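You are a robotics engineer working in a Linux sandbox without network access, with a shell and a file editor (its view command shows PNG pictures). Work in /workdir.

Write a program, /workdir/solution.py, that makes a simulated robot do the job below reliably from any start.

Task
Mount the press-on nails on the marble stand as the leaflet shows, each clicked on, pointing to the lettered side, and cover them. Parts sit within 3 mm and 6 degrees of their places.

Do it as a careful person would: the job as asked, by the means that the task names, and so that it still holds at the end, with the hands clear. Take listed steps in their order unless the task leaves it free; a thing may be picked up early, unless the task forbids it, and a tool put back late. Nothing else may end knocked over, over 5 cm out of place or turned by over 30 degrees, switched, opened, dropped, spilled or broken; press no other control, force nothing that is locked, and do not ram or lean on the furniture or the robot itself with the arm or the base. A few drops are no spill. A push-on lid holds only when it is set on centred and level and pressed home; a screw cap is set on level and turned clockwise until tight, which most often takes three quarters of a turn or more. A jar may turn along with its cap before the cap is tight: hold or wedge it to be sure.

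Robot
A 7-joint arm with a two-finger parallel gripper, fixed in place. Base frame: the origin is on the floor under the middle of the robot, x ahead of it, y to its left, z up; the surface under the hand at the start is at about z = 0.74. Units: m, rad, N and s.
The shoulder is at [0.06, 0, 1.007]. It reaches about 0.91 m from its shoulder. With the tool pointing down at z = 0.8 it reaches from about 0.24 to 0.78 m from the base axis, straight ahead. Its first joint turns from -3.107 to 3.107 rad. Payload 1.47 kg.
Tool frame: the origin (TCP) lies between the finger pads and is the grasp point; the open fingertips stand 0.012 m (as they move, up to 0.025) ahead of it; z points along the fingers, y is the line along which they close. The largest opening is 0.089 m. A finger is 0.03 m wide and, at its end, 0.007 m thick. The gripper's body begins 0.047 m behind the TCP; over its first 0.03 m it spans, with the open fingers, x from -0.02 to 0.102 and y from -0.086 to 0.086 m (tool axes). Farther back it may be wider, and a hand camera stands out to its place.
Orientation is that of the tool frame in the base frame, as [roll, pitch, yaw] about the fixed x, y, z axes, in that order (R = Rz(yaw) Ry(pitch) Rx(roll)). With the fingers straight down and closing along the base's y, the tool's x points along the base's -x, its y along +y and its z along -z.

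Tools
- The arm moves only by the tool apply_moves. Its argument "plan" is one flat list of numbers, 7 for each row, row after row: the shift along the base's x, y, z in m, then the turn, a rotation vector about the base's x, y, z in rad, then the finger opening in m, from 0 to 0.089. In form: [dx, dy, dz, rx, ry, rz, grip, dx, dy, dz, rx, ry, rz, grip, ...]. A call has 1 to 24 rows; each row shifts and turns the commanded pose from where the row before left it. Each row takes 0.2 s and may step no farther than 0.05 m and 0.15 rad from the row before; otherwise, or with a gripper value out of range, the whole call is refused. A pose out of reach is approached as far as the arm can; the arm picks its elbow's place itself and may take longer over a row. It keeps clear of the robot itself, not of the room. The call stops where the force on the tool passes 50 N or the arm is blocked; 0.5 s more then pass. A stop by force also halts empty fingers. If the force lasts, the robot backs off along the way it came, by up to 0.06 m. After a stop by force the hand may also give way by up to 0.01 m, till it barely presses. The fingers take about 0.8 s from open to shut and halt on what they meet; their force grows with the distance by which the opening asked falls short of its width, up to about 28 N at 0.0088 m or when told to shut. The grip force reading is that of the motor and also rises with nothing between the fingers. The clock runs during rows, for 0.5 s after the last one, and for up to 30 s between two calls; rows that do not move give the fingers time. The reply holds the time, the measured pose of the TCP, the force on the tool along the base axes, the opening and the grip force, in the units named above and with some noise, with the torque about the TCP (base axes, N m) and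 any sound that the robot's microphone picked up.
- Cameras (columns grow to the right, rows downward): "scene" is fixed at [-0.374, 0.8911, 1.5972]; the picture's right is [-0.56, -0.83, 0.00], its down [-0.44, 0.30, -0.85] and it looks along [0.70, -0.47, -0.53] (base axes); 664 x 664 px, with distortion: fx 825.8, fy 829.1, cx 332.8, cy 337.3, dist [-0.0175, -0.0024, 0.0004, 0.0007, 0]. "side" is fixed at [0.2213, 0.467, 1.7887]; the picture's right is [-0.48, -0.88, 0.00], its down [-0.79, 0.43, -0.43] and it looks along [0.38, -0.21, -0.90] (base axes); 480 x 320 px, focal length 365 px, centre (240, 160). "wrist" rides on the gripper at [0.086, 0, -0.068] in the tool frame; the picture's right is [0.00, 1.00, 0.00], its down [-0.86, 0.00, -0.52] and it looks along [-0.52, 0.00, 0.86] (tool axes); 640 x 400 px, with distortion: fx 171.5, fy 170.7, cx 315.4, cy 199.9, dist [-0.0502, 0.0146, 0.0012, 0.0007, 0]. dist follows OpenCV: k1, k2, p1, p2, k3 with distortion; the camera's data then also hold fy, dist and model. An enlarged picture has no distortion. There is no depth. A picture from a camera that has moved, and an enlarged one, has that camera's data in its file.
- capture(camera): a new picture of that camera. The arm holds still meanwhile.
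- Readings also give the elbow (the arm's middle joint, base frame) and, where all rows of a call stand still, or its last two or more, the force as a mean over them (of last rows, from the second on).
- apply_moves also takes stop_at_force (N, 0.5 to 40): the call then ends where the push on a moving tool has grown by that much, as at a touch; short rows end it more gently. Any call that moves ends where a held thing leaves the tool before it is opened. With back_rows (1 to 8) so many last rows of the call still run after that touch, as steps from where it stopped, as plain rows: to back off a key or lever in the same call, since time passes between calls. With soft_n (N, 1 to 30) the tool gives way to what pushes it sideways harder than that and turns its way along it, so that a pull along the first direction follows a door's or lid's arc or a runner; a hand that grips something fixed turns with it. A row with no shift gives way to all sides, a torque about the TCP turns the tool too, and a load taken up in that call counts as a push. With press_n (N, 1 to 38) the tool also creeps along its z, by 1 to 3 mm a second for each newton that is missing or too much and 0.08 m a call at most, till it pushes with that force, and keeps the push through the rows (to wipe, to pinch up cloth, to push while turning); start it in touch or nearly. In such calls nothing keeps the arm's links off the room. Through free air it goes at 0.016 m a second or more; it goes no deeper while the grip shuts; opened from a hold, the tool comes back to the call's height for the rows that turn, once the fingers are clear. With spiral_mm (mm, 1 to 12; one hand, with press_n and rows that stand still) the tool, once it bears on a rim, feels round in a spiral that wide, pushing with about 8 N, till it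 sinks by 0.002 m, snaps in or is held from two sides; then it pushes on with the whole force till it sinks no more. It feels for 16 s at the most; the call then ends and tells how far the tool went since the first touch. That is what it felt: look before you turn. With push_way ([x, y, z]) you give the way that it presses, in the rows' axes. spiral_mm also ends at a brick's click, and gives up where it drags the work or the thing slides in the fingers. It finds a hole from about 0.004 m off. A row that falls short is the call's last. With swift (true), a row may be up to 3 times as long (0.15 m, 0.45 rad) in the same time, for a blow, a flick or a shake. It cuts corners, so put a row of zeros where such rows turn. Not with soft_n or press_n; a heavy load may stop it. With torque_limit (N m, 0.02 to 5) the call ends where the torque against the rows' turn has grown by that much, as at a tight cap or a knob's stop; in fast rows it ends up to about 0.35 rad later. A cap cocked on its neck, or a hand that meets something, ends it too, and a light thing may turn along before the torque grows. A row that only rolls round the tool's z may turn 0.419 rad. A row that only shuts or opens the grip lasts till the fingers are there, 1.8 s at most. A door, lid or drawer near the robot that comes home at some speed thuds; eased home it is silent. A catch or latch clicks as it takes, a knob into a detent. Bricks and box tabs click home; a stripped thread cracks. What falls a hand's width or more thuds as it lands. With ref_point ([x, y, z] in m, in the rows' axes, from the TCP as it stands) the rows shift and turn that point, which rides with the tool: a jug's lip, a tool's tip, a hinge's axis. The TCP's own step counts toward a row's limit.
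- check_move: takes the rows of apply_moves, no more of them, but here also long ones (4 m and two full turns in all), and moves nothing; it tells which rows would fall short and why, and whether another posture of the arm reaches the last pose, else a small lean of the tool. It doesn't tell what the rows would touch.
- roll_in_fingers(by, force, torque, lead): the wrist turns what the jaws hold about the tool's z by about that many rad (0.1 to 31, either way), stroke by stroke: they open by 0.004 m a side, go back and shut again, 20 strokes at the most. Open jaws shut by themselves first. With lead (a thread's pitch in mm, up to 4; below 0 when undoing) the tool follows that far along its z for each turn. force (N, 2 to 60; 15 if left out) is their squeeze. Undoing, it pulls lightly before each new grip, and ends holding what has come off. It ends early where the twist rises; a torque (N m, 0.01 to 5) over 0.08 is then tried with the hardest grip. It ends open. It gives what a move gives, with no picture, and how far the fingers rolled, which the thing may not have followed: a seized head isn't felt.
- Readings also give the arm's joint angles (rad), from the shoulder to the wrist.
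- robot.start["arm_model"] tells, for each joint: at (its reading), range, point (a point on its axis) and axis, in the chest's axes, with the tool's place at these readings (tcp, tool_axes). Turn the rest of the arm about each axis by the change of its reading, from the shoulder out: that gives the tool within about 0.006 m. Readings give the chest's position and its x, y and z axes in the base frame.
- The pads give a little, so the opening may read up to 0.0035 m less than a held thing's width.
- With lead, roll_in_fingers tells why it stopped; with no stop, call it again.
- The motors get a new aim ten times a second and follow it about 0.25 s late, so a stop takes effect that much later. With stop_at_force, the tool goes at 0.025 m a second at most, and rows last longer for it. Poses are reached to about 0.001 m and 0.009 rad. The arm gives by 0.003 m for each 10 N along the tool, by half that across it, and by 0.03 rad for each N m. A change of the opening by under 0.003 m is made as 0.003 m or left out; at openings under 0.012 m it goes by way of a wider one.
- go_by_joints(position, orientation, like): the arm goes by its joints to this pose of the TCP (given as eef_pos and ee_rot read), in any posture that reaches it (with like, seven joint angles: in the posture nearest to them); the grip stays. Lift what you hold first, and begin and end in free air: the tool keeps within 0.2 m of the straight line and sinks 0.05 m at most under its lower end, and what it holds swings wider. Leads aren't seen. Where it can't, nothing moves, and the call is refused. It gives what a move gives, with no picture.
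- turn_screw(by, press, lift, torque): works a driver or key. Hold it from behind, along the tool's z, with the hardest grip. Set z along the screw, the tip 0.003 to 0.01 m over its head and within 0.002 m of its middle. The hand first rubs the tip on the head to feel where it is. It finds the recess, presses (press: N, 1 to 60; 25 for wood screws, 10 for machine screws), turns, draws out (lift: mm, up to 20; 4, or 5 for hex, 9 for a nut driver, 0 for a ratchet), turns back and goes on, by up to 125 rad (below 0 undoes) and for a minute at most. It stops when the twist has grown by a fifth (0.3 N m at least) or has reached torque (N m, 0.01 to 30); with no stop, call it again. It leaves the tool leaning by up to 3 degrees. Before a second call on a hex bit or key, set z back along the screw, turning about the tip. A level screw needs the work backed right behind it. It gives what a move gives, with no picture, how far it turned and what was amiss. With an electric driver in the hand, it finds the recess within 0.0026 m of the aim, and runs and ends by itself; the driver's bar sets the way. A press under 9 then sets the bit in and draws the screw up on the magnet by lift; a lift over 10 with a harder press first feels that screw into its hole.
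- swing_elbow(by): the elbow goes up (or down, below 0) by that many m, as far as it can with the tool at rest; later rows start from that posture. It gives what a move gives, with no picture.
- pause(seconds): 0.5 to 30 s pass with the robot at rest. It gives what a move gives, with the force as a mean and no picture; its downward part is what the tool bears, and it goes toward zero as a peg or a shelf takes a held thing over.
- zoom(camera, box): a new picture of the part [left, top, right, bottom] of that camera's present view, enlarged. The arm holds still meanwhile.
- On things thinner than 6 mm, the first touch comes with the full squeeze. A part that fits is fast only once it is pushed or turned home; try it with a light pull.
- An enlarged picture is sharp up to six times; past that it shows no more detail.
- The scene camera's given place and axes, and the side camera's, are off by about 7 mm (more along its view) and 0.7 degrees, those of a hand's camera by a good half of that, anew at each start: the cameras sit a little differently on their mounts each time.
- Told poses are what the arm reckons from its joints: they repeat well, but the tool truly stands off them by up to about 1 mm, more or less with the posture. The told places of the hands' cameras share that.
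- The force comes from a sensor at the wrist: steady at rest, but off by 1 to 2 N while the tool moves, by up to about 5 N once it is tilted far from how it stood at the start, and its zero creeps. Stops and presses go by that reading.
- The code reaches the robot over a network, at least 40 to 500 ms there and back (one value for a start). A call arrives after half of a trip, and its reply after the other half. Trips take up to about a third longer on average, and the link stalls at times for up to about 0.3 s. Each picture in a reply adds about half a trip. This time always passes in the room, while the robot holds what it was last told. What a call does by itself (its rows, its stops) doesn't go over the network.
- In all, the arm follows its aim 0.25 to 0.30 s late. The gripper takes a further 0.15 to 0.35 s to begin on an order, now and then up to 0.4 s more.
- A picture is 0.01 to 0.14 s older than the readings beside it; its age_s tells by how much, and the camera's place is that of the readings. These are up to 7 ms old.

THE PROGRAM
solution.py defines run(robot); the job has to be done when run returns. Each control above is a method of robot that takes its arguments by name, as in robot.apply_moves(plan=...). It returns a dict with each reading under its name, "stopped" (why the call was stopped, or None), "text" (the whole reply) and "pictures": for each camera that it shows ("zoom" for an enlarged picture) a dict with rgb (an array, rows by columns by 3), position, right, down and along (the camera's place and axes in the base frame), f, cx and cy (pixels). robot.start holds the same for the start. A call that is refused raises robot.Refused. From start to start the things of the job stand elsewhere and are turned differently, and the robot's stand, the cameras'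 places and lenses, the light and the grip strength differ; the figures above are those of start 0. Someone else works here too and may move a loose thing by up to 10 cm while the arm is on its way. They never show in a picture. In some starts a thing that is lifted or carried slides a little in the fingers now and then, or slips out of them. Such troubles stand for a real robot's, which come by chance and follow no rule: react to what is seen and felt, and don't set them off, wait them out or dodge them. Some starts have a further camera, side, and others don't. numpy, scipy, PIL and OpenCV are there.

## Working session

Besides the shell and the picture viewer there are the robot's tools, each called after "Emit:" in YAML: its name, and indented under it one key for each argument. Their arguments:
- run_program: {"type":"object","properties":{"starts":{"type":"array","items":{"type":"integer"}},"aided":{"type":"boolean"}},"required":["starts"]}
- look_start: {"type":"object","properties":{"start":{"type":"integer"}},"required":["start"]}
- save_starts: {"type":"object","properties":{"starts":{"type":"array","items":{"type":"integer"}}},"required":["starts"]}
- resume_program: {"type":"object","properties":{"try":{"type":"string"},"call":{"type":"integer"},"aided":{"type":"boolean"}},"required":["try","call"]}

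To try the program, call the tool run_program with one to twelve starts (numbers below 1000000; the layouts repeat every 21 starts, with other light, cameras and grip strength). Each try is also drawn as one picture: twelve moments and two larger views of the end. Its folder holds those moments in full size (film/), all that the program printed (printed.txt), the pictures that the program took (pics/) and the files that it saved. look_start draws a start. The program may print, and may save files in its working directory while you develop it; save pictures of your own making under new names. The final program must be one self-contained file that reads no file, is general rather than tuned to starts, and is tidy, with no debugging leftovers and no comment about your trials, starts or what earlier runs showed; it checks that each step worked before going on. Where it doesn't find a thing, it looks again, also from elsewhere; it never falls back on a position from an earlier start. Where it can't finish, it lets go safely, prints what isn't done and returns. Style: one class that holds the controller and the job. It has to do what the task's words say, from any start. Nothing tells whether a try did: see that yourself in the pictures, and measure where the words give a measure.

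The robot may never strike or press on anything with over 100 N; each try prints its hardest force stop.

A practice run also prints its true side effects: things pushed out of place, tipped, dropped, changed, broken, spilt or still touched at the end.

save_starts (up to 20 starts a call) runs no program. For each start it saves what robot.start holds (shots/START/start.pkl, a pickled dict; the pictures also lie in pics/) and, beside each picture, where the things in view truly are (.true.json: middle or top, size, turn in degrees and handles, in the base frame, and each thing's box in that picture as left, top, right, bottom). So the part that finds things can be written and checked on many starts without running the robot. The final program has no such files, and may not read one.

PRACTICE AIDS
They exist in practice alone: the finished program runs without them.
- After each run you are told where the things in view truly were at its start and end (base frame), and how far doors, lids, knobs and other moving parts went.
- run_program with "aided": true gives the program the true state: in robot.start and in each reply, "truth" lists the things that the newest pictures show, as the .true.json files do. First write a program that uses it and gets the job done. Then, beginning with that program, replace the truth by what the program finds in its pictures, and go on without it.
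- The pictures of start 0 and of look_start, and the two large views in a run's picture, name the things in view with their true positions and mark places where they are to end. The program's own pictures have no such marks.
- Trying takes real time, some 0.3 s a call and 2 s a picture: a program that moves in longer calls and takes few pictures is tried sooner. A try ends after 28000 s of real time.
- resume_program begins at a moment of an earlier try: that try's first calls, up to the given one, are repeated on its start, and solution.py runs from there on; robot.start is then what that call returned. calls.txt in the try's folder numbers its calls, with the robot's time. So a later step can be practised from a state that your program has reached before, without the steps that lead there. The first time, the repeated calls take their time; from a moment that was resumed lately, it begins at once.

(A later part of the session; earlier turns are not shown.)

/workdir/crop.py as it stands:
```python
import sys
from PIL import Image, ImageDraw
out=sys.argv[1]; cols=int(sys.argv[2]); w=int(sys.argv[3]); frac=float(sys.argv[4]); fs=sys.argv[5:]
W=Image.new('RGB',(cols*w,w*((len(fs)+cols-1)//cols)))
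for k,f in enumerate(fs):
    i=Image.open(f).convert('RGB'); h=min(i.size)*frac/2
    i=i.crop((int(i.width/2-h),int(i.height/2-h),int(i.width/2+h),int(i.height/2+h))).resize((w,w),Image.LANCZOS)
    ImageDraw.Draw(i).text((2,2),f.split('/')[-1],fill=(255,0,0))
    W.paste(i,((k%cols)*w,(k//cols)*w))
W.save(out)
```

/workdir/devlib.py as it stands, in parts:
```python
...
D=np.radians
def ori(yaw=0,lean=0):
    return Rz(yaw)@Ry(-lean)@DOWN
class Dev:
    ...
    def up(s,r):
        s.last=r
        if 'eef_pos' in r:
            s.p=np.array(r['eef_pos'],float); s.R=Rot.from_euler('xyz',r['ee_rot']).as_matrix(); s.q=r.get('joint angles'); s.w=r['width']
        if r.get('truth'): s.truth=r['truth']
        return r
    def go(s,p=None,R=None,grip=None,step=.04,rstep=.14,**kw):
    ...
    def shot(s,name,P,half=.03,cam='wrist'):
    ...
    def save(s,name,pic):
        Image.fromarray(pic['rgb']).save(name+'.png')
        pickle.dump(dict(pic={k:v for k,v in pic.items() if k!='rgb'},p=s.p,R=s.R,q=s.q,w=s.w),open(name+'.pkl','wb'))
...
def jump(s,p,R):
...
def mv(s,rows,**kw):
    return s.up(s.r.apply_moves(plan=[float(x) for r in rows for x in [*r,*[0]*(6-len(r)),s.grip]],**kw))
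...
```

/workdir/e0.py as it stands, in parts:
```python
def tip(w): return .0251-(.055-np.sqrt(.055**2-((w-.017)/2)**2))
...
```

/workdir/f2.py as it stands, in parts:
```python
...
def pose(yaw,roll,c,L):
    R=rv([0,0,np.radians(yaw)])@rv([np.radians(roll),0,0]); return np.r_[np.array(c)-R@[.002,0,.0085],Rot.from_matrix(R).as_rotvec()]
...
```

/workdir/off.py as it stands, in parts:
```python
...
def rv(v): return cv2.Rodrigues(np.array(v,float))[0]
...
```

```bash
cd /workdir; D=runs/009_start1; python3 crop.py pics/a.png 4 380 1 $D/{p1_in,p1_in2,h1_in,h1_in2}.png; python3 -c "
from PIL import Image
a=Image.open('pics/a.png');b=Image.open('$D/film.png');print(b.size);b=b.resize((a.width,b.height*a.width//b.width));W=Image.new('RGB',(a.width,a.height+b.height));W.paste(a,(0,0));W.paste(b,(0,a.height));W.save('pics/a.png')"; sed -n '10,16p;62,74p' $D/calls.txt | tr '\n' ';'
```

```text
(1280, 1000)
10 17.5 s apply_moves;11 17.6 s zoom;12 23.3 s apply_moves;13 25.2 s apply_moves;14 25.4 s zoom;15 27.4 s apply_moves;16 29.8 s apply_moves;62 101.9 s apply_moves;63 102.9 s apply_moves;64 104.8 s apply_moves;65 105.6 s apply_moves;66 106.7 s pause;67 108.2 s apply_moves;68 110.5 s apply_moves;69 110.8 s zoom;70 116.5 s apply_moves;71 118.9 s apply_moves;72 119.0 s zoom;73 121.2 s apply_moves;74 123.9 s apply_moves;
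```

View /workdir/pics/a.png

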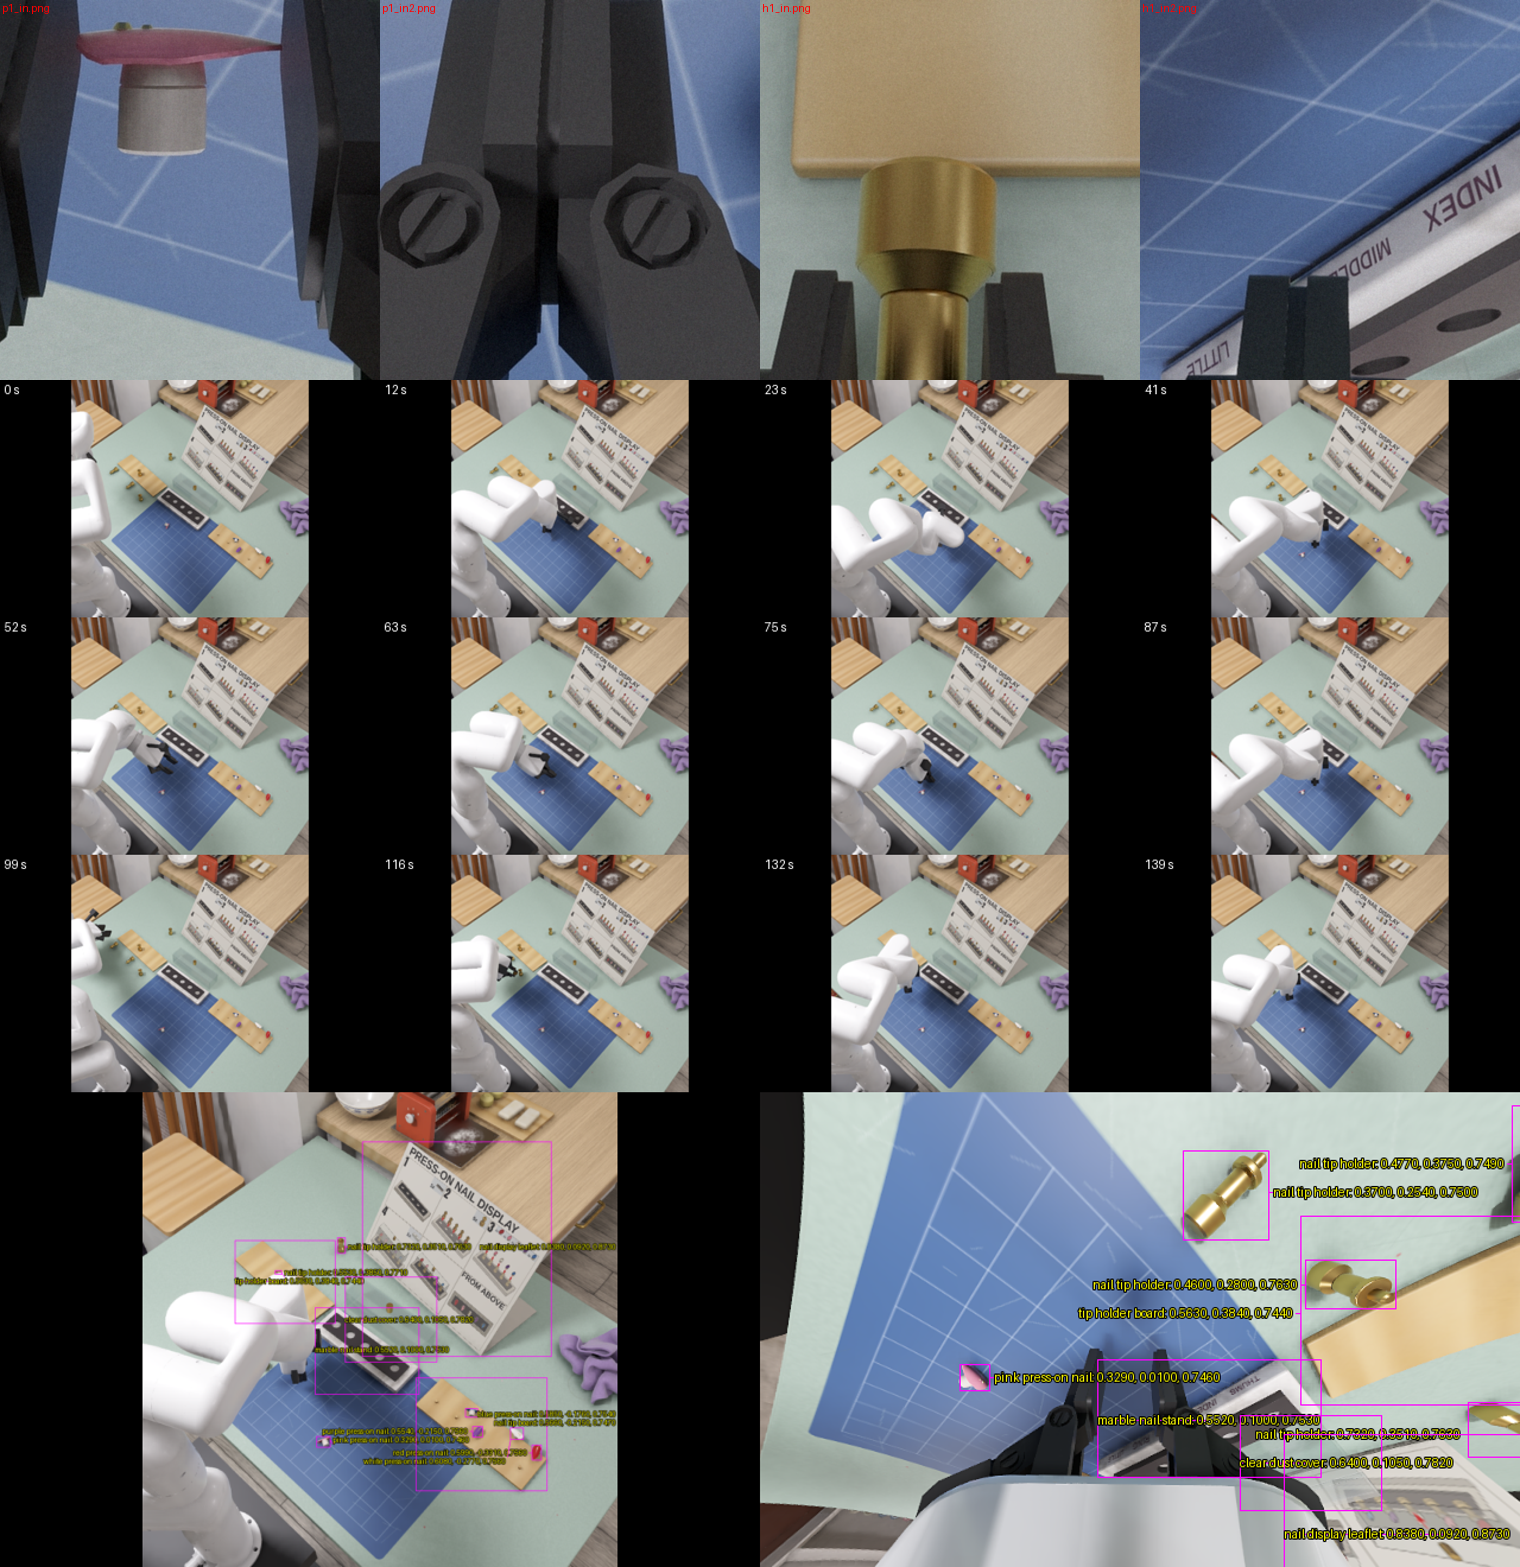

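```bash
cd /workdir; cat > e.py <<'E'
def trial(d,name,R,t,C,ydir,w,l1,px,l2,spot,yaw2):
    yaw=np.arctan2(ydir[1],ydir[0])-np.pi/2; R1=ori(yaw,D(l1)); c=t+R@C; h=c[2]-.7392
    side=.015-px*np.sign(l1) if l1 else 0
    dep=(h-.0006-side*abs(np.sin(D(l1))))/np.cos(D(l1))
    p=c+[0,0,.001]-R1@[px,0,tip(w)-dep]
    d.go(d.p+[0,0,.06]); d.jump(p+[0,0,.11],R1); d.go(grip=w+.008); d.go(p+[0,0,.03],R1); d.go(p+[0,0,.003],R1); d.mv([[0,0,-.001]]*10,stop_at_force=2)
    d.mv([[0,0,.0009]]); d.go(grip=0); tin=d.R.T@(c+[0,0,.001]-d.p); k=0; log=[]
    def pic():
        nonlocal k
        d.shot(name+'_%d'%k,d.p+d.R@tin,.025); k+=1; log.append(d.w)
    pic(); d.mv([[0,0,.005]]*8); pic()
    for i in range(2): d.up(d.r.pause(seconds=10)); pic()
    R2=ori(yaw2,D(l2)); p2=np.r_[spot,d.p[2]+.01]; p0=d.p; R0=d.R; dr=Rot.from_matrix(R2@R0.T).as_rotvec()
    for f in (.25,.5,.75,1):
        d.go(p0+(p2-p0)*f,rv(dr*f)@R0,step=.01,rstep=.08); pic()
    print(name,log); d.go(d.p-[0,0,.03],step=.01); d.go(grip=.04)
def run(robot):
    d=Dev(robot); d.verbose=False
    R=Rot.from_euler('ZYX',[-155.15,-1.41,-136.83],degrees=True).as_matrix(); t=np.array([.4412,.1013,.7527]); C=np.array([.0024,0,.0147])
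    trial(d,'p',R,t,C,R[:,0],.030,0,-.011,-47,[.40,0],D(-70))
    R=Rot.from_euler('ZYX',[175.5,91.9,0],degrees=True).as_matrix(); t=np.array([.506,.5012,.749])
    trial(d,'h',R,t,np.array([0,0,.036]),R[:,1],.020,-54,-.008,38,[.40,.15],D(-40))
E
cat devlib.py off.py e0.py e.py > solution.py
```

```text
(no output)
```

Emit:
run_program:
  starts: [1,22,43]
  aided: true

```text
start 1: the program ran to its end; ended at 109 s after 50 calls; force stops 0; side effects: none; picture: runs/010_start1/film.png
truly, at the start (base frame, m): marble nail stand middle [0.552, 0.1, 0.753], turned -89.0 degrees; nail tip holder middle [0.46, 0.28, 0.763], turned 23.0 degrees; nail tip holder middle [0.483, 0.502, 0.749], turned -91.0 degrees; nail tip holder middle [0.553, 0.385, 0.771], turned -94.0 degrees; nail tip holder middle [0.732, 0.351, 0.763], turned -154.0 degrees; nail tip holder middle [0.477, 0.375, 0.749], turned -83.0 degrees; clear dust cover middle [0.64, 0.105, 0.782], turned -90.0 degrees; red press-on nail middle [0.599, -0.331, 0.756], turned -73.0 degrees; pink press-on nail middle [0.441, 0.094, 0.748], turned 116.0 degrees; white press-on nail middle [0.608, -0.277, 0.756], turned 176.0 degrees; purple press-on nail middle [0.554, -0.215, 0.756], turned -91.0 degrees; blue press-on nail middle [0.585, -0.176, 0.754], turned 13.0 degrees; tip holder board middle [0.563, 0.384, 0.744], turned -94.0 degrees
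truly, at the end (base frame, m): marble nail stand middle [0.552, 0.1, 0.753], turned -89.0 degrees; nail tip holder middle [0.46, 0.281, 0.763], turned 18.0 degrees; nail tip holder middle [0.417, 0.138, 0.763], turned -6.0 degrees; nail tip holder middle [0.553, 0.385, 0.771], turned -94.0 degrees; nail tip holder middle [0.732, 0.351, 0.763], turned -154.0 degrees; nail tip holder middle [0.477, 0.375, 0.749], turned -83.0 degrees; clear dust cover middle [0.64, 0.105, 0.782], turned -90.0 degrees; red press-on nail middle [0.599, -0.331, 0.756], turned -73.0 degrees; pink press-on nail middle [0.39, 0.037, 0.748], turned -86.0 degrees; white press-on nail middle [0.608, -0.277, 0.756], turned 176.0 degrees; purple press-on nail middle [0.554, -0.215, 0.756], turned -91.0 degrees; blue press-on nail middle [0.585, -0.176, 0.754], turned 13.0 degrees; tip holder board middle [0.563, 0.384, 0.744], turned -94.0 degrees; nail tip board middle [0.566, -0.215, 0.747], turned -91.0 degrees; nail display leaflet middle [0.838, 0.092, 0.873], turned -97.0 degrees
p [0.03, 0.03, 0.03, 0.03, 0.03, 0.03, 0.03, 0.03]
h [0.018, 0.018, 0.018, 0.018, 0.018, 0.018, 0.018, 0.018]

start 22: the program ran to its end; ended at 116 s after 50 calls; force stops 0; side effects: none; picture: runs/010_start22/film.png
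truly, at the start (base frame, m): marble nail stand middle [0.552, 0.1, 0.753], turned -89.0 degrees; nail tip holder middle [0.46, 0.28, 0.763], turned 23.0 degrees; nail tip holder middle [0.483, 0.502, 0.749], turned -91.0 degrees; nail tip holder middle [0.553, 0.385, 0.771], turned -94.0 degrees; nail tip holder middle [0.732, 0.351, 0.763], turned -154.0 degrees; nail tip holder middle [0.477, 0.375, 0.749], turned -83.0 degrees; clear dust cover middle [0.64, 0.105, 0.782], turned -90.0 degrees; red press-on nail middle [0.599, -0.331, 0.756], turned -73.0 degrees; pink press-on nail middle [0.441, 0.094, 0.748], turned 116.0 degrees; white press-on nail middle [0.608, -0.277, 0.756], turned 176.0 degrees; purple press-on nail middle [0.554, -0.215, 0.756], turned -91.0 degrees; blue press-on nail middle [0.585, -0.176, 0.754], turned 13.0 degrees; tip holder board middle [0.563, 0.384, 0.744], turned -94.0 degrees
truly, at the end (base frame, m): marble nail stand middle [0.552, 0.1, 0.753], turned -89.0 degrees; nail tip holder middle [0.46, 0.281, 0.763], turned 25.0 degrees; nail tip holder middle [0.415, 0.137, 0.763], turned -6.0 degrees; nail tip holder middle [0.553, 0.385, 0.771], turned -94.0 degrees; nail tip holder middle [0.732, 0.351, 0.763], turned -154.0 degrees; nail tip holder middle [0.477, 0.375, 0.749], turned -83.0 degrees; clear dust cover middle [0.64, 0.105, 0.782], turned -90.0 degrees; red press-on nail middle [0.599, -0.331, 0.756], turned -73.0 degrees; pink press-on nail middle [0.39, 0.034, 0.746], turned 3.0 degrees; white press-on nail middle [0.608, -0.277, 0.756], turned 176.0 degrees; purple press-on nail middle [0.554, -0.215, 0.756], turned -91.0 degrees; blue press-on nail middle [0.585, -0.176, 0.754], turned 13.0 degrees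; tip holder board middle [0.563, 0.384, 0.744], turned -94.0 degrees; nail tip board middle [0.566, -0.215, 0.747], turned -91.0 degrees; nail display leaflet middle [0.838, 0.092, 0.873], turned -97.0 degrees
p [0.03, 0.03, 0.03, 0.03, 0.03, 0.03, 0.03, 0.03]
h [0.018, 0.018, 0.018, 0.018, 0.018, 0.018, 0.018, 0.018]

start 43: the program ran to its end; ended at 102 s after 50 calls; force stops 0; side effects: none; picture: runs/010_start43/film.png
truly, at the start (base frame, m): marble nail stand middle [0.552, 0.1, 0.753], turned -89.0 degrees; nail tip holder middle [0.46, 0.28, 0.763], turned 23.0 degrees; nail tip holder middle [0.483, 0.502, 0.749], turned -91.0 degrees; nail tip holder middle [0.553, 0.385, 0.771], turned -94.0 degrees; nail tip holder middle [0.732, 0.351, 0.763], turned -154.0 degrees; nail tip holder middle [0.477, 0.375, 0.749], turned -83.0 degrees; clear dust cover middle [0.64, 0.105, 0.782], turned -90.0 degrees; red press-on nail middle [0.599, -0.331, 0.756], turned -73.0 degrees; pink press-on nail middle [0.441, 0.094, 0.748], turned 116.0 degrees; white press-on nail middle [0.608, -0.277, 0.756], turned 176.0 degrees; purple press-on nail middle [0.554, -0.215, 0.756], turned -91.0 degrees; blue press-on nail middle [0.585, -0.176, 0.754], turned 13.0 degrees; nail tip board middle [0.566, -0.215, 0.747], turned -91.0 degrees
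truly, at the end (base frame, m): marble nail stand middle [0.552, 0.1, 0.753], turned -89.0 degrees; nail tip holder middle [0.46, 0.281, 0.763], turned 21.0 degrees; nail tip holder middle [0.415, 0.138, 0.763], turned -6.0 degrees; nail tip holder middle [0.553, 0.385, 0.771], turned -94.0 degrees; nail tip holder middle [0.732, 0.351, 0.763], turned -154.0 degrees; nail tip holder middle [0.477, 0.375, 0.749], turned -83.0 degrees; clear dust cover middle [0.64, 0.105, 0.782], turned -90.0 degrees; red press-on nail middle [0.599, -0.331, 0.756], turned -73.0 degrees; pink press-on nail middle [0.392, 0.036, 0.748], turned -78.0 degrees; white press-on nail middle [0.608, -0.277, 0.756], turned 176.0 degrees; purple press-on nail middle [0.554, -0.215, 0.756], turned -91.0 degrees; blue press-on nail middle [0.585, -0.176, 0.754], turned 13.0 degrees; tip holder board middle [0.563, 0.384, 0.744], turned -94.0 degrees; nail tip board middle [0.566, -0.215, 0.747], turned -91.0 degrees; nail display leaflet middle [0.838, 0.092, 0.873], turned -97.0 degrees
p [0.0299, 0.0299, 0.0299, 0.0299, 0.0299, 0.0299, 0.0299, 0.0299]
h [0.018, 0.018, 0.018, 0.018, 0.018, 0.018, 0.018, 0.018]
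```

```bash
cd /workdir; D=runs/010_start1; python3 crop.py pics/a.png 8 230 1 $D/p_?.png $D/h_?.png runs/010_start43/p_?.png
```

```text
(no output)
```

View /workdir/pics/a.png

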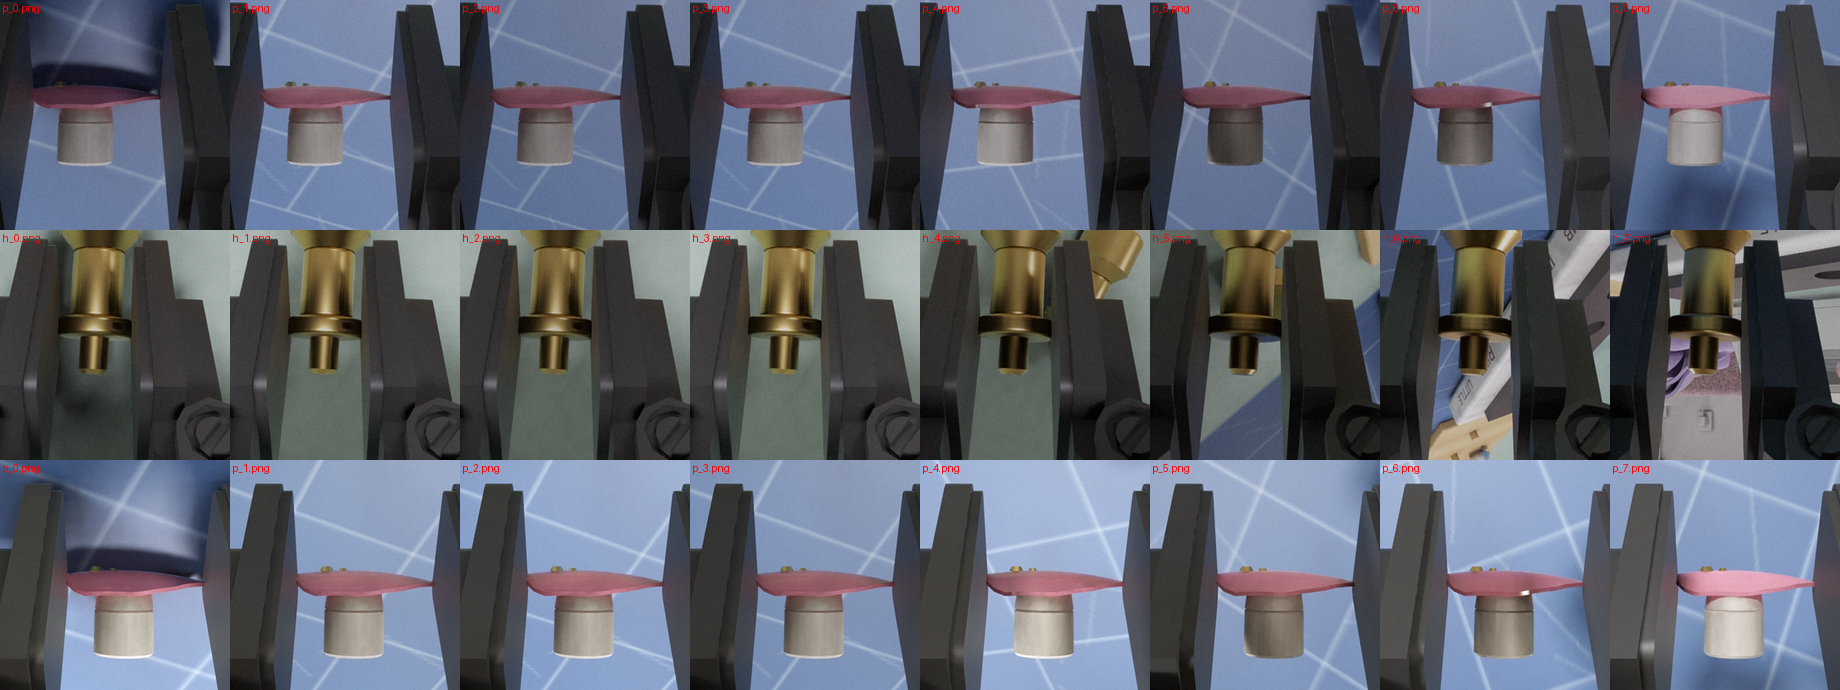

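```bash
cd /workdir; for d in runs/010_*; do stat -c '%y %n' $d/solution.py $d/p_0.png $d/h_7.png $d/film.png; done | cut -c12-19,36-; mkdir -p src; cat > src/a_head.py <<'E'
"""Mounts five press-on nails on their marble stand and covers them.

Every part is located by fitting its known outline to enlarged pictures of the
hand camera.  Parts that lie tipped over or cannot be taken from straight above
are first stood up in front of the stand.  Units are m, rad and N; shapes are
written in mm.
"""
from types import SimpleNamespace as Record

import cv2
import numpy as np
from scipy.spatial.transform import Rotation

MM = 0.001
DEG = np.pi / 180
UP = np.array([0.0, 0.0, 1.0])

# Nails in the leaflet's order, thumb to little finger: length and width.
NAILS = {"red": (33, 15.8), "pink": (30, 13), "white": (32, 14), "purple": (30, 12.8), "blue": (26, 12.3)}
# Cross-sections of a shell: place along it, half width, arch (as shares) and ridge height.
SHELL = [(-.42, .22, .05, 15.8), (-.38, .36, .15, 15.7), (-.28, .495, .3, 16.2), (-.12, .5, .3, 16.6),
         (.04, .51, .31, 16.6), (.22, .45, .25, 16.3), (.38, .34, .14, 15.6), (.5, .2, .05, 14.9),
         (.58, .05, .01, 14.6)]
# Turned shapes as convex pieces of (radius, height).
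SOCKET = [(5.85, 0), (6.25, .4), (6.25, 13.4)]
HOLDER = [[(9, 0), (9.85, .8), (9.85, 13.5), (6, 17.8)], [(6, 17.8), (6, 34)],
          [(8.1, 34), (8.85, 34.8), (8.85, 37.2), (8.1, 38)], [(3.15, 38), (3.15, 45), (2.25, 46)]]
KNOB = [(8, 66), (8, 84)]
MARBLE = (250, 80, 0, 20)
PLATE = (220, 48, 20, 27)
BOARD = (280, 90, 0, 8)
COVER = (228, 56, 0, 66)
HOLE_PITCH = 44 * MM
FLANGE_TOP = 38 * MM
PAD_HALF = 15 * MM
WIDE_OPEN = 0.089


class Setback(Exception):
    """A step did not work and has to be tried afresh."""


def turn(vector):
    return Rotation.from_rotvec(vector).as_matrix()


def rotvec(matrix):
    return Rotation.from_matrix(matrix).as_rotvec()


def unit(vector):
    return vector / (np.linalg.norm(vector, axis=-1, keepdims=True) + 1e-12)


def heading(vector):
    return np.arctan2(vector[1], vector[0])


def wrap(angle):
    return (angle + np.pi) % (2 * np.pi) - np.pi


def level(yaw):
    return np.array([np.cos(yaw), np.sin(yaw), 0.0])


def hand_axes(yaw, lean=0.0):
    """Fingers down, camera looking towards yaw; a positive lean lowers the camera's side."""
    return turn(yaw * UP) @ turn([0, -lean, 0]) @ np.diag([-1.0, 1.0, -1.0])


def fingertip(opening):
    """How far the fingertips stand ahead of the TCP."""
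    return np.sqrt(0.055 ** 2 - ((opening - 0.017) / 2) ** 2) - 0.0299


def turned(profile, sides=40):
    angles = np.arange(sides) * 2 * np.pi / sides
    return np.array([[r * np.cos(a), r * np.sin(a), z] for r, z in profile for a in angles]) * MM


def cuboid(length, width, bottom, top):
    return np.array([[x * length, y * width, z] for x in (-.5, .5) for y in (-.5, .5) for z in (bottom, top)]) * MM


def shell(length, width):
    points = []
    for along, half, arch, ridge in SHELL:
        points += [[along * length, c * half * width, ridge - arch * width * c * c]
                   for c in (-1, -.75, -.4, 0, .4, .75, 1)]
        points += [[along * length, c * half * width, ridge - arch * width - .7] for c in (-.95, .95)]
    return np.array(points) * MM


SHAPES = {colour: [shell(*size), turned(SOCKET)] for colour, size in NAILS.items()}
SHAPES.update(holder=[turned(piece) for piece in HOLDER], stand=[cuboid(*PLATE)], board=[cuboid(*BOARD)],
              cover=[turned(KNOB, 8)])


class NailDisplay:
    """The arm's controller and the job."""

    def __init__(self, robot):
        self.robot = robot
        start = robot.start
        model, chest = start["arm_model"], np.array(start["chest position"])
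        self.arm = Record(at=np.array(model["at"]), points=np.array(model["point"]) + chest,
                          axes=unit(np.array(model["axis"])), tcp=np.array(model["tcp"]) + chest,
                          tool=Rotation.from_matrix(np.transpose(model["tool_axes"])).as_matrix(),
                          low=np.array(model["range"])[:, 0], high=np.array(model["range"])[:, 1])
        self.shoulder = self.arm.points[0]
        self.grip = min(start["width"], WIDE_OPEN)
        self.held = None
        self.heard = []
        self.read(start)
        self.lens = start["pictures"]["wrist"]
        self.mount_place = self.axes.T @ (self.lens["position"] - self.tcp)
        self.mount_axes = self.axes.T @ self.camera_axes(self.lens)
        self.mount_error = np.zeros(6)
        self.table = 0.74
        self.stand = self.cover = self.leaflet = None
        self.parts, self.boards, self.clutter = [], [], []

E
cat > src/b_motion.py <<'E'
    # ---- Kinematics and clearance

    def forward(self, joints):
        """Tool pose, joint points and joint axes for rows of joint angles."""
        arm = self.arm
        axes, shift = np.tile(np.eye(3), (len(joints), 1, 1)), np.zeros((len(joints), 3))
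        points, directions = [], []
        for i in range(7):
            points.append(axes @ arm.points[i] + shift)
            directions.append(axes @ arm.axes[i])
            axes = axes @ turn(np.outer(joints[:, i] - arm.at[i], arm.axes[i]))
            shift = points[-1] - axes @ arm.points[i]
        return axes @ arm.tcp + shift, axes @ arm.tool, np.stack(points, 1), np.stack(directions, 1)

    def inverse(self, tcp, axes, seeds, rounds=30):
        """Joint angles near the seeds for tool poses, and by how much they miss."""
        joints = np.array(seeds, float)
        low, high = self.arm.low + 0.1, self.arm.high - 0.1
        low[3], low[6], high[6] = 0.6, -9, 9
        for _ in range(rounds):
            at, now, points, directions = self.forward(joints)
            miss = np.c_[tcp - at, 0.25 * rotvec(axes @ now.transpose(0, 2, 1))]
            jacobian = np.concatenate([np.cross(directions, at[:, None] - points), 0.25 * directions], 2)
            normal = jacobian.transpose(0, 2, 1) @ jacobian + 3e-4 * np.eye(6)
            step = (jacobian @ np.linalg.solve(normal, miss[..., None]))[..., 0]
            joints = np.clip(joints + step / np.maximum(1, np.abs(step).max(1, keepdims=True) / 0.35), low, high)
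        return joints, np.linalg.norm(miss, axis=1)

    def postures(self, tcp, axes):
        """The best posture for each tool pose and its cost, which is infinite where there is none."""
        swings = (-1.3, -0.7, 0, 0.7, 1.3)
        count = len(swings) + 1
        seeds = np.array([row for p in tcp for row in [self.joints] + [
            [heading(p - self.shoulder) + 1.2 * k, -0.1 - 0.5 * abs(k), -0.9 * k, 1.9, -0.5 * k, 1.4, 0]
            for k in swings]])
        tcp, axes = np.repeat(tcp, count, 0), np.repeat(axes, count, 0)
        rest = self.forward(seeds)[1].transpose(0, 2, 1) @ axes
        seeds[:, 6] += np.arctan2(rest[:, 1, 0] - rest[:, 0, 1], rest[:, 0, 0] + rest[:, 1, 1])
        joints, miss = self.inverse(tcp, axes, seeds)
        joints[:, 6] = wrap(joints[:, 6])
        points = self.forward(joints)[2]
        margin = np.minimum(joints - self.arm.low, self.arm.high - joints).min(1)
        gap = self.arm_clearance(points, self.solids())
        cost = (0.15 * np.abs(joints - self.joints).sum(1) + 10 * np.maximum(0, 0.45 - margin)
                + 3 * np.maximum(0, 1.0 - joints[:, 3]) + 3 * np.maximum(0, 0.5 - np.abs(joints[:, 5]))
                + 6 * np.maximum(0, self.shoulder[2] + 0.17 - points[:, 3, 2]) + 60 * np.maximum(0, 0.03 - gap))
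        cost[(miss > 1 * MM) | (margin < 0.2) | (gap < 5 * MM)] = np.inf
        best = cost.reshape(-1, count).argmin(1) + np.arange(0, len(cost), count)
        return joints[best], cost[best]

    @staticmethod
    def solid(thing, length, width, bottom, top, rounding=0, offset=(0, 0)):
        """A box with rounded upright edges that rides with a thing."""
        centre = thing.place + thing.axes @ np.array([*offset, (bottom + top) / 2]) * MM
        return Record(axes=thing.axes, centre=centre, rounding=rounding * MM,
                      half=np.array([length, width, top - bottom]) * MM / 2)

    def solids(self, without=None):
        """Everything known on the table.  Flat tops are set low, since fingertips work close above them."""
        found = [self.solid(Record(axes=np.eye(3), place=self.table * UP), 5000, 5000, -500, -1.5)] + self.clutter
        for board in self.boards:
            found.append(self.solid(board, *BOARD[:2], -20, BOARD[3] - 1.5))
            found += [self.solid(board, 6.5, 6.5, 0, 15, 3.2, peg) for peg in board.pegs]
        if self.stand:
            found += [self.solid(self.stand, *box[:2], -20, box[3] - 1.5) for box in (MARBLE, PLATE)]
        if self.cover and self.cover is not without and self.cover is not self.held:
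            found += [self.solid(self.cover, *COVER), self.solid(self.cover, 16, 16, 66, 84, 8)]
        if self.leaflet:
            found.append(self.solid(self.leaflet, 430, 300, 0, 305, offset=(0, 146)))
        for part in self.parts:
            if part is without or part is self.held:
                continue
            if not part.fitted:
                found.append(self.solid(part, 50, 50, -20, 55 if part.kind == "holder" else 26, 25))
            elif part.kind == "holder":
                found += [self.solid(part, 20, 20, 0, 38, 10), self.solid(part, 7, 7, 38, 46, 3.5)]
            else:
                length, width = NAILS[part.kind]
                found += [self.solid(part, 13, 13, 0, 14, 6.5),
                          self.solid(part, length, width, 11, 17, 5, (0.08 * length, 0))]
        return found

    @staticmethod
    def distance(points, solids):
        """Signed distance from each point to the nearest solid."""
        nearest = np.full(points.shape[:-1], 1.0)
        flat = points.reshape(-1, 3)
        middle = flat.mean(0)
        spread = np.linalg.norm(flat - middle, axis=1).max()
        for solid in solids:
            if np.linalg.norm(solid.centre - middle) > spread + np.linalg.norm(solid.half) + 0.12:
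                continue
            x, y, z = np.moveaxis(np.abs((points - solid.centre) @ solid.axes) - solid.half, -1, 0)
            x, y = x + solid.rounding, y + solid.rounding
            side = np.hypot(np.maximum(x, 0), np.maximum(y, 0)) + np.minimum(np.maximum(x, y), 0) - solid.rounding
            nearest = np.minimum(nearest, np.hypot(np.maximum(side, 0), np.maximum(z, 0))
                                 + np.minimum(np.maximum(side, z), 0))
        return nearest

    @staticmethod
    def hand_balls(opening):
        """Balls (x, y, z, radius in the tool frame) that cover the fingers, the body and the camera."""
        half, tip = opening / 2 / MM, fingertip(opening) / MM
        balls = []
        for side in (-1, 1):
            balls += [(x, side * (half + y), tip, 0) for x in np.linspace(-15, 15, 9) for y in (0, 3.5, 7)]
            balls += [(x, side * (half + 3.5), tip - z, 3.5) for x in (-12, 12) for z in range(5, 40, 6)]
            balls += [(x, side * (half + 9), tip - z, 4.5) for x in (-4, 4) for z in (12, 20, 28)]
            balls += [(0, side * (half + y), tip - z, r) for y, z, r in ((7, 42, 13), (23, 54, 13), (38, 65, 13))]
        balls += [(0, y, z, r) for y in (-26, 0, 26) for z, r in ((-68, 30), (-95, 34), (-125, 39))]
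        balls += [(-41, y, z, 17) for y in (-9, 9) for z in (-89, -107)]
        balls += [(91, 0, -78, 23), (68, 0, -96, 13), (48, 0, -110, 13), (0, 0, -170, 58)]
        return np.array(balls) * MM

    def hand_clearance(self, tcp, axes, opening, solids, load=None):
        """The least gap round the hand, and round the points that it carries, for each tool pose."""
        balls = self.hand_balls(opening)
        if load is not None:
            balls = np.vstack([balls, np.c_[load, np.zeros(len(load))]])
        points = balls[:, :3] @ axes.transpose(0, 2, 1) + tcp[:, None]
        return (self.distance(points, solids) - balls[:, 3]).min(1)

    def arm_clearance(self, points, solids):
        elbow, wrist, flange = points[:, 3], points[:, 4], points[:, 6]
        balls = [elbow + (wrist - elbow) * share for share in np.linspace(0, 1, 7)]
        behind = unit(np.cross(np.cross(wrist - flange, self.tool_line(points)), wrist - flange))
        hub = flange + self.tool_line(points) * np.sum((wrist - flange) * self.tool_line(points), 1, keepdims=True)
        del behind
        balls += [hub, (hub + flange) / 2]
        return (self.distance(np.stack(balls, 1), solids) - 0.06).min(1)

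E
python3 - <<'E'
s=open('/workdir/src/b_motion.py').read()
i=s.index('    def arm_clearance')
s=s[:i]+'''    def arm_clearance(self, joints, solids):
        """The least gap round the forearm and the wrist for each posture."""
        tcp, axes, points, _ = self.forward(joints)
        balls = [points[:, 3] + (points[:, 4] - points[:, 3]) * share for share in np.linspace(0, 1, 7)]
        balls += [tcp - axes[:, :, 2] * back for back in (0.21, 0.25)]
        return (self.distance(np.stack(balls, 1), solids) - 0.062).min(1)

    def load(self):
        """Points on the held thing, in the tool frame."""
        thing = self.held
        if thing is None:
            return None
        if thing.kind == "cover":
            points = np.array([[x, y, z] for x in np.linspace(-114, 114, 20) for y in (-28, 28) for z in (0, 66)]) * MM
        else:
            points = np.vstack(SHAPES[thing.kind])[::3]
        return points @ thing.axes_in_hand.T + thing.place_in_hand

    # ---- Motion

    def read(self, reply):
        self.tcp = np.array(reply["eef_pos"], float)
        self.axes = Rotation.from_euler("xyz", reply["ee_rot"]).as_matrix()
        self.joints = np.array(reply["joint angles"], float)
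        self.width = reply["width"]
        self.force = np.array(reply["ft_force"], float)
        self.stopped = reply["stopped"]
        if reply.get("heard"):
            self.heard.append(str(reply["heard"]))
        thing = self.held
        if thing is not None:
            thing.axes, thing.place = self.axes @ thing.axes_in_hand, self.tcp + self.axes @ thing.place_in_hand
            if self.width < 5 * MM:
                self.held, thing.lost = None, True
                raise Setback(f"the {thing.name} slipped out of the fingers")

    def settle(self):
        self.read(self.robot.pause(seconds=0.5))

    def rows(self, shift, twist=(0, 0, 0), count=1, **options):
        """Shifts and turns the commanded pose in equal rows; tells whether they all ran."""
        row = [float(value) for value in (*np.divide(shift, count), *np.divide(twist, count), self.grip)]
        for done in range(0, count, 24):
            self.read(self.robot.apply_moves(plan=row * min(24, count - done), **options))
            if self.stopped:
                return False
        return True

    def move(self, tcp, axes=None, step=0.02, **options):
        """Goes in a straight line; tells whether it got there without a stop."""
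        shift = tcp - self.tcp
        twist = np.zeros(3) if axes is None else rotvec(axes @ self.axes.T)
        count = int(np.ceil(max(np.linalg.norm(shift) / step, np.linalg.norm(twist) / 0.1, 1)))
        return self.rows(shift, twist, count, **options)

    def set_grip(self, opening):
        self.grip = float(np.clip(opening, 0, WIDE_OPEN))
        self.rows((0, 0, 0))

    def route(self, tcp, axes, joints, height, inward):
        """Postures that lead to a pose: up to a height, across (bowed towards the base) and down."""
        start, end = self.tcp.copy(), np.array(tcp)
        start[2], end[2] = max(start[2], height), max(end[2], height)
        change = np.abs(joints - self.joints)
        hops = int(np.ceil(max(change[:6].max() / 0.5, change[6] / 1.5, np.linalg.norm(end - start) / 0.15,
                               3 if inward else 1)))
        share = np.linspace(0, 1, hops + 1)[:, None]
        seeds = self.joints + share * (joints - self.joints)
        places = start + share * (end - start)
        places[:, :2] -= inward * np.sin(np.pi * share) * unit(places[:, :2] - self.shoulder[:2])
        radial = places[:, :2] - self.shoulder[:2]
        places[1:-1, :2] += (unit(radial) * np.maximum(0, 0.27 - np.linalg.norm(radial, axis=1))[:, None])[1:-1]
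        path = self.inverse(places, self.forward(seeds)[1], seeds, 15)[0]
        return np.vstack([self.joints, path, joints])

    def route_clearance(self, path, solids):
        """The least gap along a route, less what its two ends lack of a comfortable one."""
        fine = np.vstack([np.linspace(a, b, 7) for a, b in zip(path, path[1:])])
        tcp, axes = self.forward(fine)[:2]
        gap = np.minimum(self.hand_clearance(tcp, axes, self.grip if self.held is None else self.width, solids,
                                             self.load()), self.arm_clearance(fine, solids))
        wanted = np.full(len(gap), 0.018)
        wanted[:7], wanted[-7:] = min(0.018, gap[0] - 2 * MM), min(0.018, gap[-1] - 2 * MM)
        if np.any(path[1:-1, 6] > self.arm.high[6] - 0.04) or np.any(path[1:-1, 6] < self.arm.low[6] + 0.04):
            return -1.0
        return (gap - wanted).min()

    def travel(self, tcp, axes, joints=None):
        """Goes to a pose in free air by the lowest clear route."""
        if joints is None:
            found, cost = self.postures(tcp[None], axes[None])
            if not np.isfinite(cost[0]):
                raise Setback("a pose is out of reach")
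            joints = found[0]
        solids = self.solids()
        lowest = min(self.tcp[2], tcp[2])
        routes = (self.route(tcp, axes, joints, lowest + rise, inward)
                  for rise in (0, 0.02, 0.04, 0.06, 0.09, 0.13, 0.18, 0.25) for inward in (0, 0.1))
        path = next((path for path in routes if self.route_clearance(path, solids) >= 0), None)
        if path is None:
            raise Setback("no clear route was found")
        places, turns = self.forward(path)[:2]
        places[-1], turns[-1] = tcp, axes
        for i in range(1, len(path)):
            if i < len(path) - 1 and min(np.abs(path[i] - ends).max() for ends in (self.joints, joints)) < 0.03:
                continue
            self.hop(places[i], turns[i], path[i])

    def hop(self, tcp, axes, joints):
        try:
            self.read(self.robot.go_by_joints(
                position=tcp.tolist(), orientation=Rotation.from_matrix(axes).as_euler("xyz").tolist(),
                like=np.clip(joints, self.arm.low, self.arm.high).tolist()))
        except self.robot.Refused:
            self.move(tcp, axes)
        if self.stopped or np.linalg.norm(tcp - self.tcp) > 0.015:
            raise Setback("the arm was held up on its way")

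'''
s=s.replace("""        points = self.forward(joints)[2]
        margin""","""        elbow = self.forward(joints)[2][:, 3, 2]
        margin""").replace("self.arm_clearance(points, self.solids())","self.arm_clearance(joints, self.solids())").replace("0.17 - points[:, 3, 2])","0.17 - elbow)")
open('/workdir/src/b_motion.py','w').write(s)
E
cat > src/c_camera.py <<'E'
    # ---- Pictures

    @staticmethod
    def camera_axes(picture):
        return Rotation.from_matrix(np.transpose([picture[key] for key in ("right", "down", "along")])).as_matrix()

    def picture(self, target, reach):
        """An enlarged picture of the hand camera that shows this much above and below a point."""
        lens = self.lens
        height, width = lens["rgb"].shape[:2]
        seen = (self.axes @ self.mount_axes).T @ (target - self.tcp - self.axes @ self.mount_place)
        ray = seen[:2] / max(seen[2], 0.02)
        k1, k2 = lens.get("dist", (0, 0))[:2]
        centre = ray * (1 + k1 * (ray @ ray) + k2 * (ray @ ray) ** 2) * lens["f"] + (lens["cx"], lens["cy"])
        half = np.clip(lens["f"] * reach / max(seen[2], 0.02), height / 12, height / 2) * np.array([width / height, 1])
        centre = np.clip(centre, half, (width, height) - half)
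        box = [int(round(value)) for value in (*(centre - half), *(centre + half))]
        shot = self.robot.zoom(camera="wrist", box=box)["pictures"]["zoom"]
        return self.view(shot, self.tcp, self.axes, self.width)

    def view(self, shot, tcp, axes, opening):
        rgb = np.asarray(shot["rgb"], np.float32)
        return Record(rgb=rgb, soft=cv2.GaussianBlur(np.sqrt(rgb), (0, 0), 1.0), f=shot["f"],
                      centre=np.array([shot["cx"], shot["cy"]]), place=np.array(shot["position"], float),
                      axes=self.camera_axes(shot), tcp=tcp, tool=axes, opening=opening)

    def eye(self, view, error=None):
        """Where the camera truly stood."""
        error = self.mount_error if error is None else error
        return view.place + view.axes @ error[:3], view.axes @ cv2.Rodrigues(error[3:])[0]

    def project(self, view, points, error=None):
        place, axes = self.eye(view, error)
        seen = (points - place) @ axes
        return seen[..., :2] / np.maximum(seen[..., 2:], 0.01) * view.f + view.centre

    def ground_point(self, view, pixels, height):
        """Where the rays through pixels meet a level plane."""
        place, axes = self.eye(view)
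        flat = (np.asarray(pixels, float) - view.centre) / view.f
        rays = np.concatenate([flat, np.ones_like(flat[..., :1])], -1) @ axes.T
        return place + rays * (height - place[2]) / np.minimum(rays[..., 2:], -0.05)

    def camera_pose(self, target, yaw, slant, distance, above=0.0):
        """The tool pose that sees a point at a slant from the vertical, so far above the picture's middle."""
        pitch = np.arctan2(-self.mount_axes[0, 2], self.mount_axes[2, 2])
        axes = hand_axes(yaw, slant + above - pitch)
        sight = level(yaw) * np.sin(slant) - UP * np.cos(slant)
        return target - distance * sight - axes @ self.mount_place, axes

    def face(self, target, distance, slants=(30, 45), yaws=None, above=0.0, own=None):
        """Brings the camera to a clear view of a point."""
        yaws = np.arange(0, 360, 20) * DEG if yaws is None else yaws
        choices = [(yaw, slant * DEG, far, 0.4 * rank + 12 * (far - distance)) for yaw in yaws
                   for rank, slant in enumerate(slants) for far in (distance, distance + 0.04, distance + 0.09)]
        tcp, axes = map(np.array, zip(*(self.camera_pose(target, *choice[:3], above) for choice in choices)))
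        eyes = tcp + axes @ self.mount_place
        sight = target + unit(eyes - target)[:, None] * np.arange(0.012, 0.12, 0.006)[:, None]
        hidden = np.maximum(0, 0.008 - self.distance(sight, self.solids(own))).max(1)
        cost = np.array([choice[3] for choice in choices]) + 300 * hidden
        clear = np.flatnonzero(self.hand_clearance(tcp, axes, self.grip, self.solids()) > 0.02)
        if len(clear):
            joints, effort = self.postures(tcp[clear], axes[clear])
            total = cost[clear] + effort
            if np.isfinite(total.min()):
                best = total.argmin()
                self.travel(tcp[clear[best]], axes[clear[best]], joints[best])
                self.settle()
                return
        raise Setback("no clear view was found")

    def tiles(self):
        """Overlapping pictures of all the table that is in reach."""
        side = 1 if self.tcp[1] >= 0 else -1
        for radius, slant, yaw in [(0.68, 30, a) for a in (44, 15, -15, -44)] + [(0.37, 8, a) for a in (-40, 0, 40)]:
            yaw *= side * DEG
            target = np.r_[self.shoulder[:2], self.table] + radius * level(yaw)
            self.face(target, 0.36 / np.cos(slant * DEG), (slant,), yaw + np.array([0, -10, 10]) * DEG, 20 * DEG)
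            yield self.picture(target, 0.18)

E
cat > src/dev_collect.py <<'E'

import pickle, time
class Dev(NailDisplay):
    n=0
    def view(self, shot, tcp, axes, opening):
        self.n+=1
        pickle.dump(dict(shot={k:(cv2.imencode('.png',v)[1] if k=='rgb' else v) for k,v in shot.items()},tcp=tcp,axes=axes,opening=opening,tag=self.tag),open('v%03d.pkl'%self.n,'wb'))
        return super().view(shot,tcp,axes,opening)
def run(robot):
    d=Dev(robot); truth={}
    def note(r):
        t=r.get('truth') or []
        for x in (t['things'] if isinstance(t,dict) else t): truth[(x['name'],tuple(x['centre']))]=x
        return r
    note(robot.start); z=robot.zoom; robot.zoom=lambda **k: note(z(**k))
    pickle.dump({k:v for k,v in robot.start.items()},open('start.pkl','wb'))
    d.tag='tile'; t0=time.time()
    for v in d.tiles(): pass
    print('tiles',time.time()-t0)
    T=list(truth.values())
    for x in T:
        c=np.array(x['centre']); ax=turn((x['yaw']+180)*DEG*UP); n=x['name']; foot=np.r_[c[:2],.74]
        if 'stand' in n and 'marble' in n: d.stand=Record(axes=ax,place=foot)
        if 'cover' in n: d.cover=Record(axes=ax,place=foot)
        if 'board' in n: d.boards.append(Record(axes=ax,place=foot,pegs=[]))
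        if 'press-on' in n or n=='nail tip holder': d.parts.append(Record(axes=np.eye(3),place=foot,fitted=False,kind='holder' if 'holder' in n else n.split()[0],c=c))
    d.clutter=[d.solid(Record(axes=np.eye(3),place=d.stand.place+[.34,0,0]),280,520,0,280)]
    S=d.stand.place+.027*UP
    d.tag='leaflet'; P=d.stand.place+[.24,0,.06]; d.face(P,.42,(45,),[0],15*DEG); d.picture(P,.2)
    d.tag='cover'; P=d.cover.place+.04*UP; d.face(P,.24,(20,),[0,.2,-.2],15*DEG,d.cover); d.picture(P,.09); d.picture(P+.035*UP,.02)
    d.tag='stand'; d.face(S,.24,(15,),[np.pi/2,-np.pi/2],16*DEG); d.picture(S,.13)
    for p in sorted(d.parts,key=lambda p:heading(p.place)):
        d.tag=(p.kind,p.c.tolist())
        try:
            d.face(p.c,.16,own=p); d.picture(p.c,.03)
            for s in (1,-1):
                q=d.tcp+s*.06*d.axes[:,1]+.01*UP
                if d.hand_clearance(q[None],d.axes[None],d.grip,d.solids())[0]>.015 and d.inverse(q[None],d.axes[None],d.joints[None])[1][0]<.001: d.move(q); d.settle(); d.picture(p.c,.03); break
        except Setback as e: print(p.kind,p.c,e)
    pickle.dump(list(truth.values()),open('truth.pkl','wb'))
    print('all',time.time()-t0)
E
cat src/a_head.py src/b_motion.py src/c_camera.py src/dev_collect.py > solution.py; python3 -c "import solution"
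```

```text
19:01:43 runs/010_start1/solution.py
19:01:56 runs/010_start1/p_0.png
19:03:50 runs/010_start1/h_7.png
00:00:00 runs/010_start1/film.png
19:01:43 runs/010_start22/solution.py
19:01:58 runs/010_start22/p_0.png
19:03:54 runs/010_start22/h_7.png
00:00:00 runs/010_start22/film.png
19:01:43 runs/010_start43/solution.py
19:01:53 runs/010_start43/p_0.png
19:03:43 runs/010_start43/h_7.png
00:00:00 runs/010_start43/film.png
```

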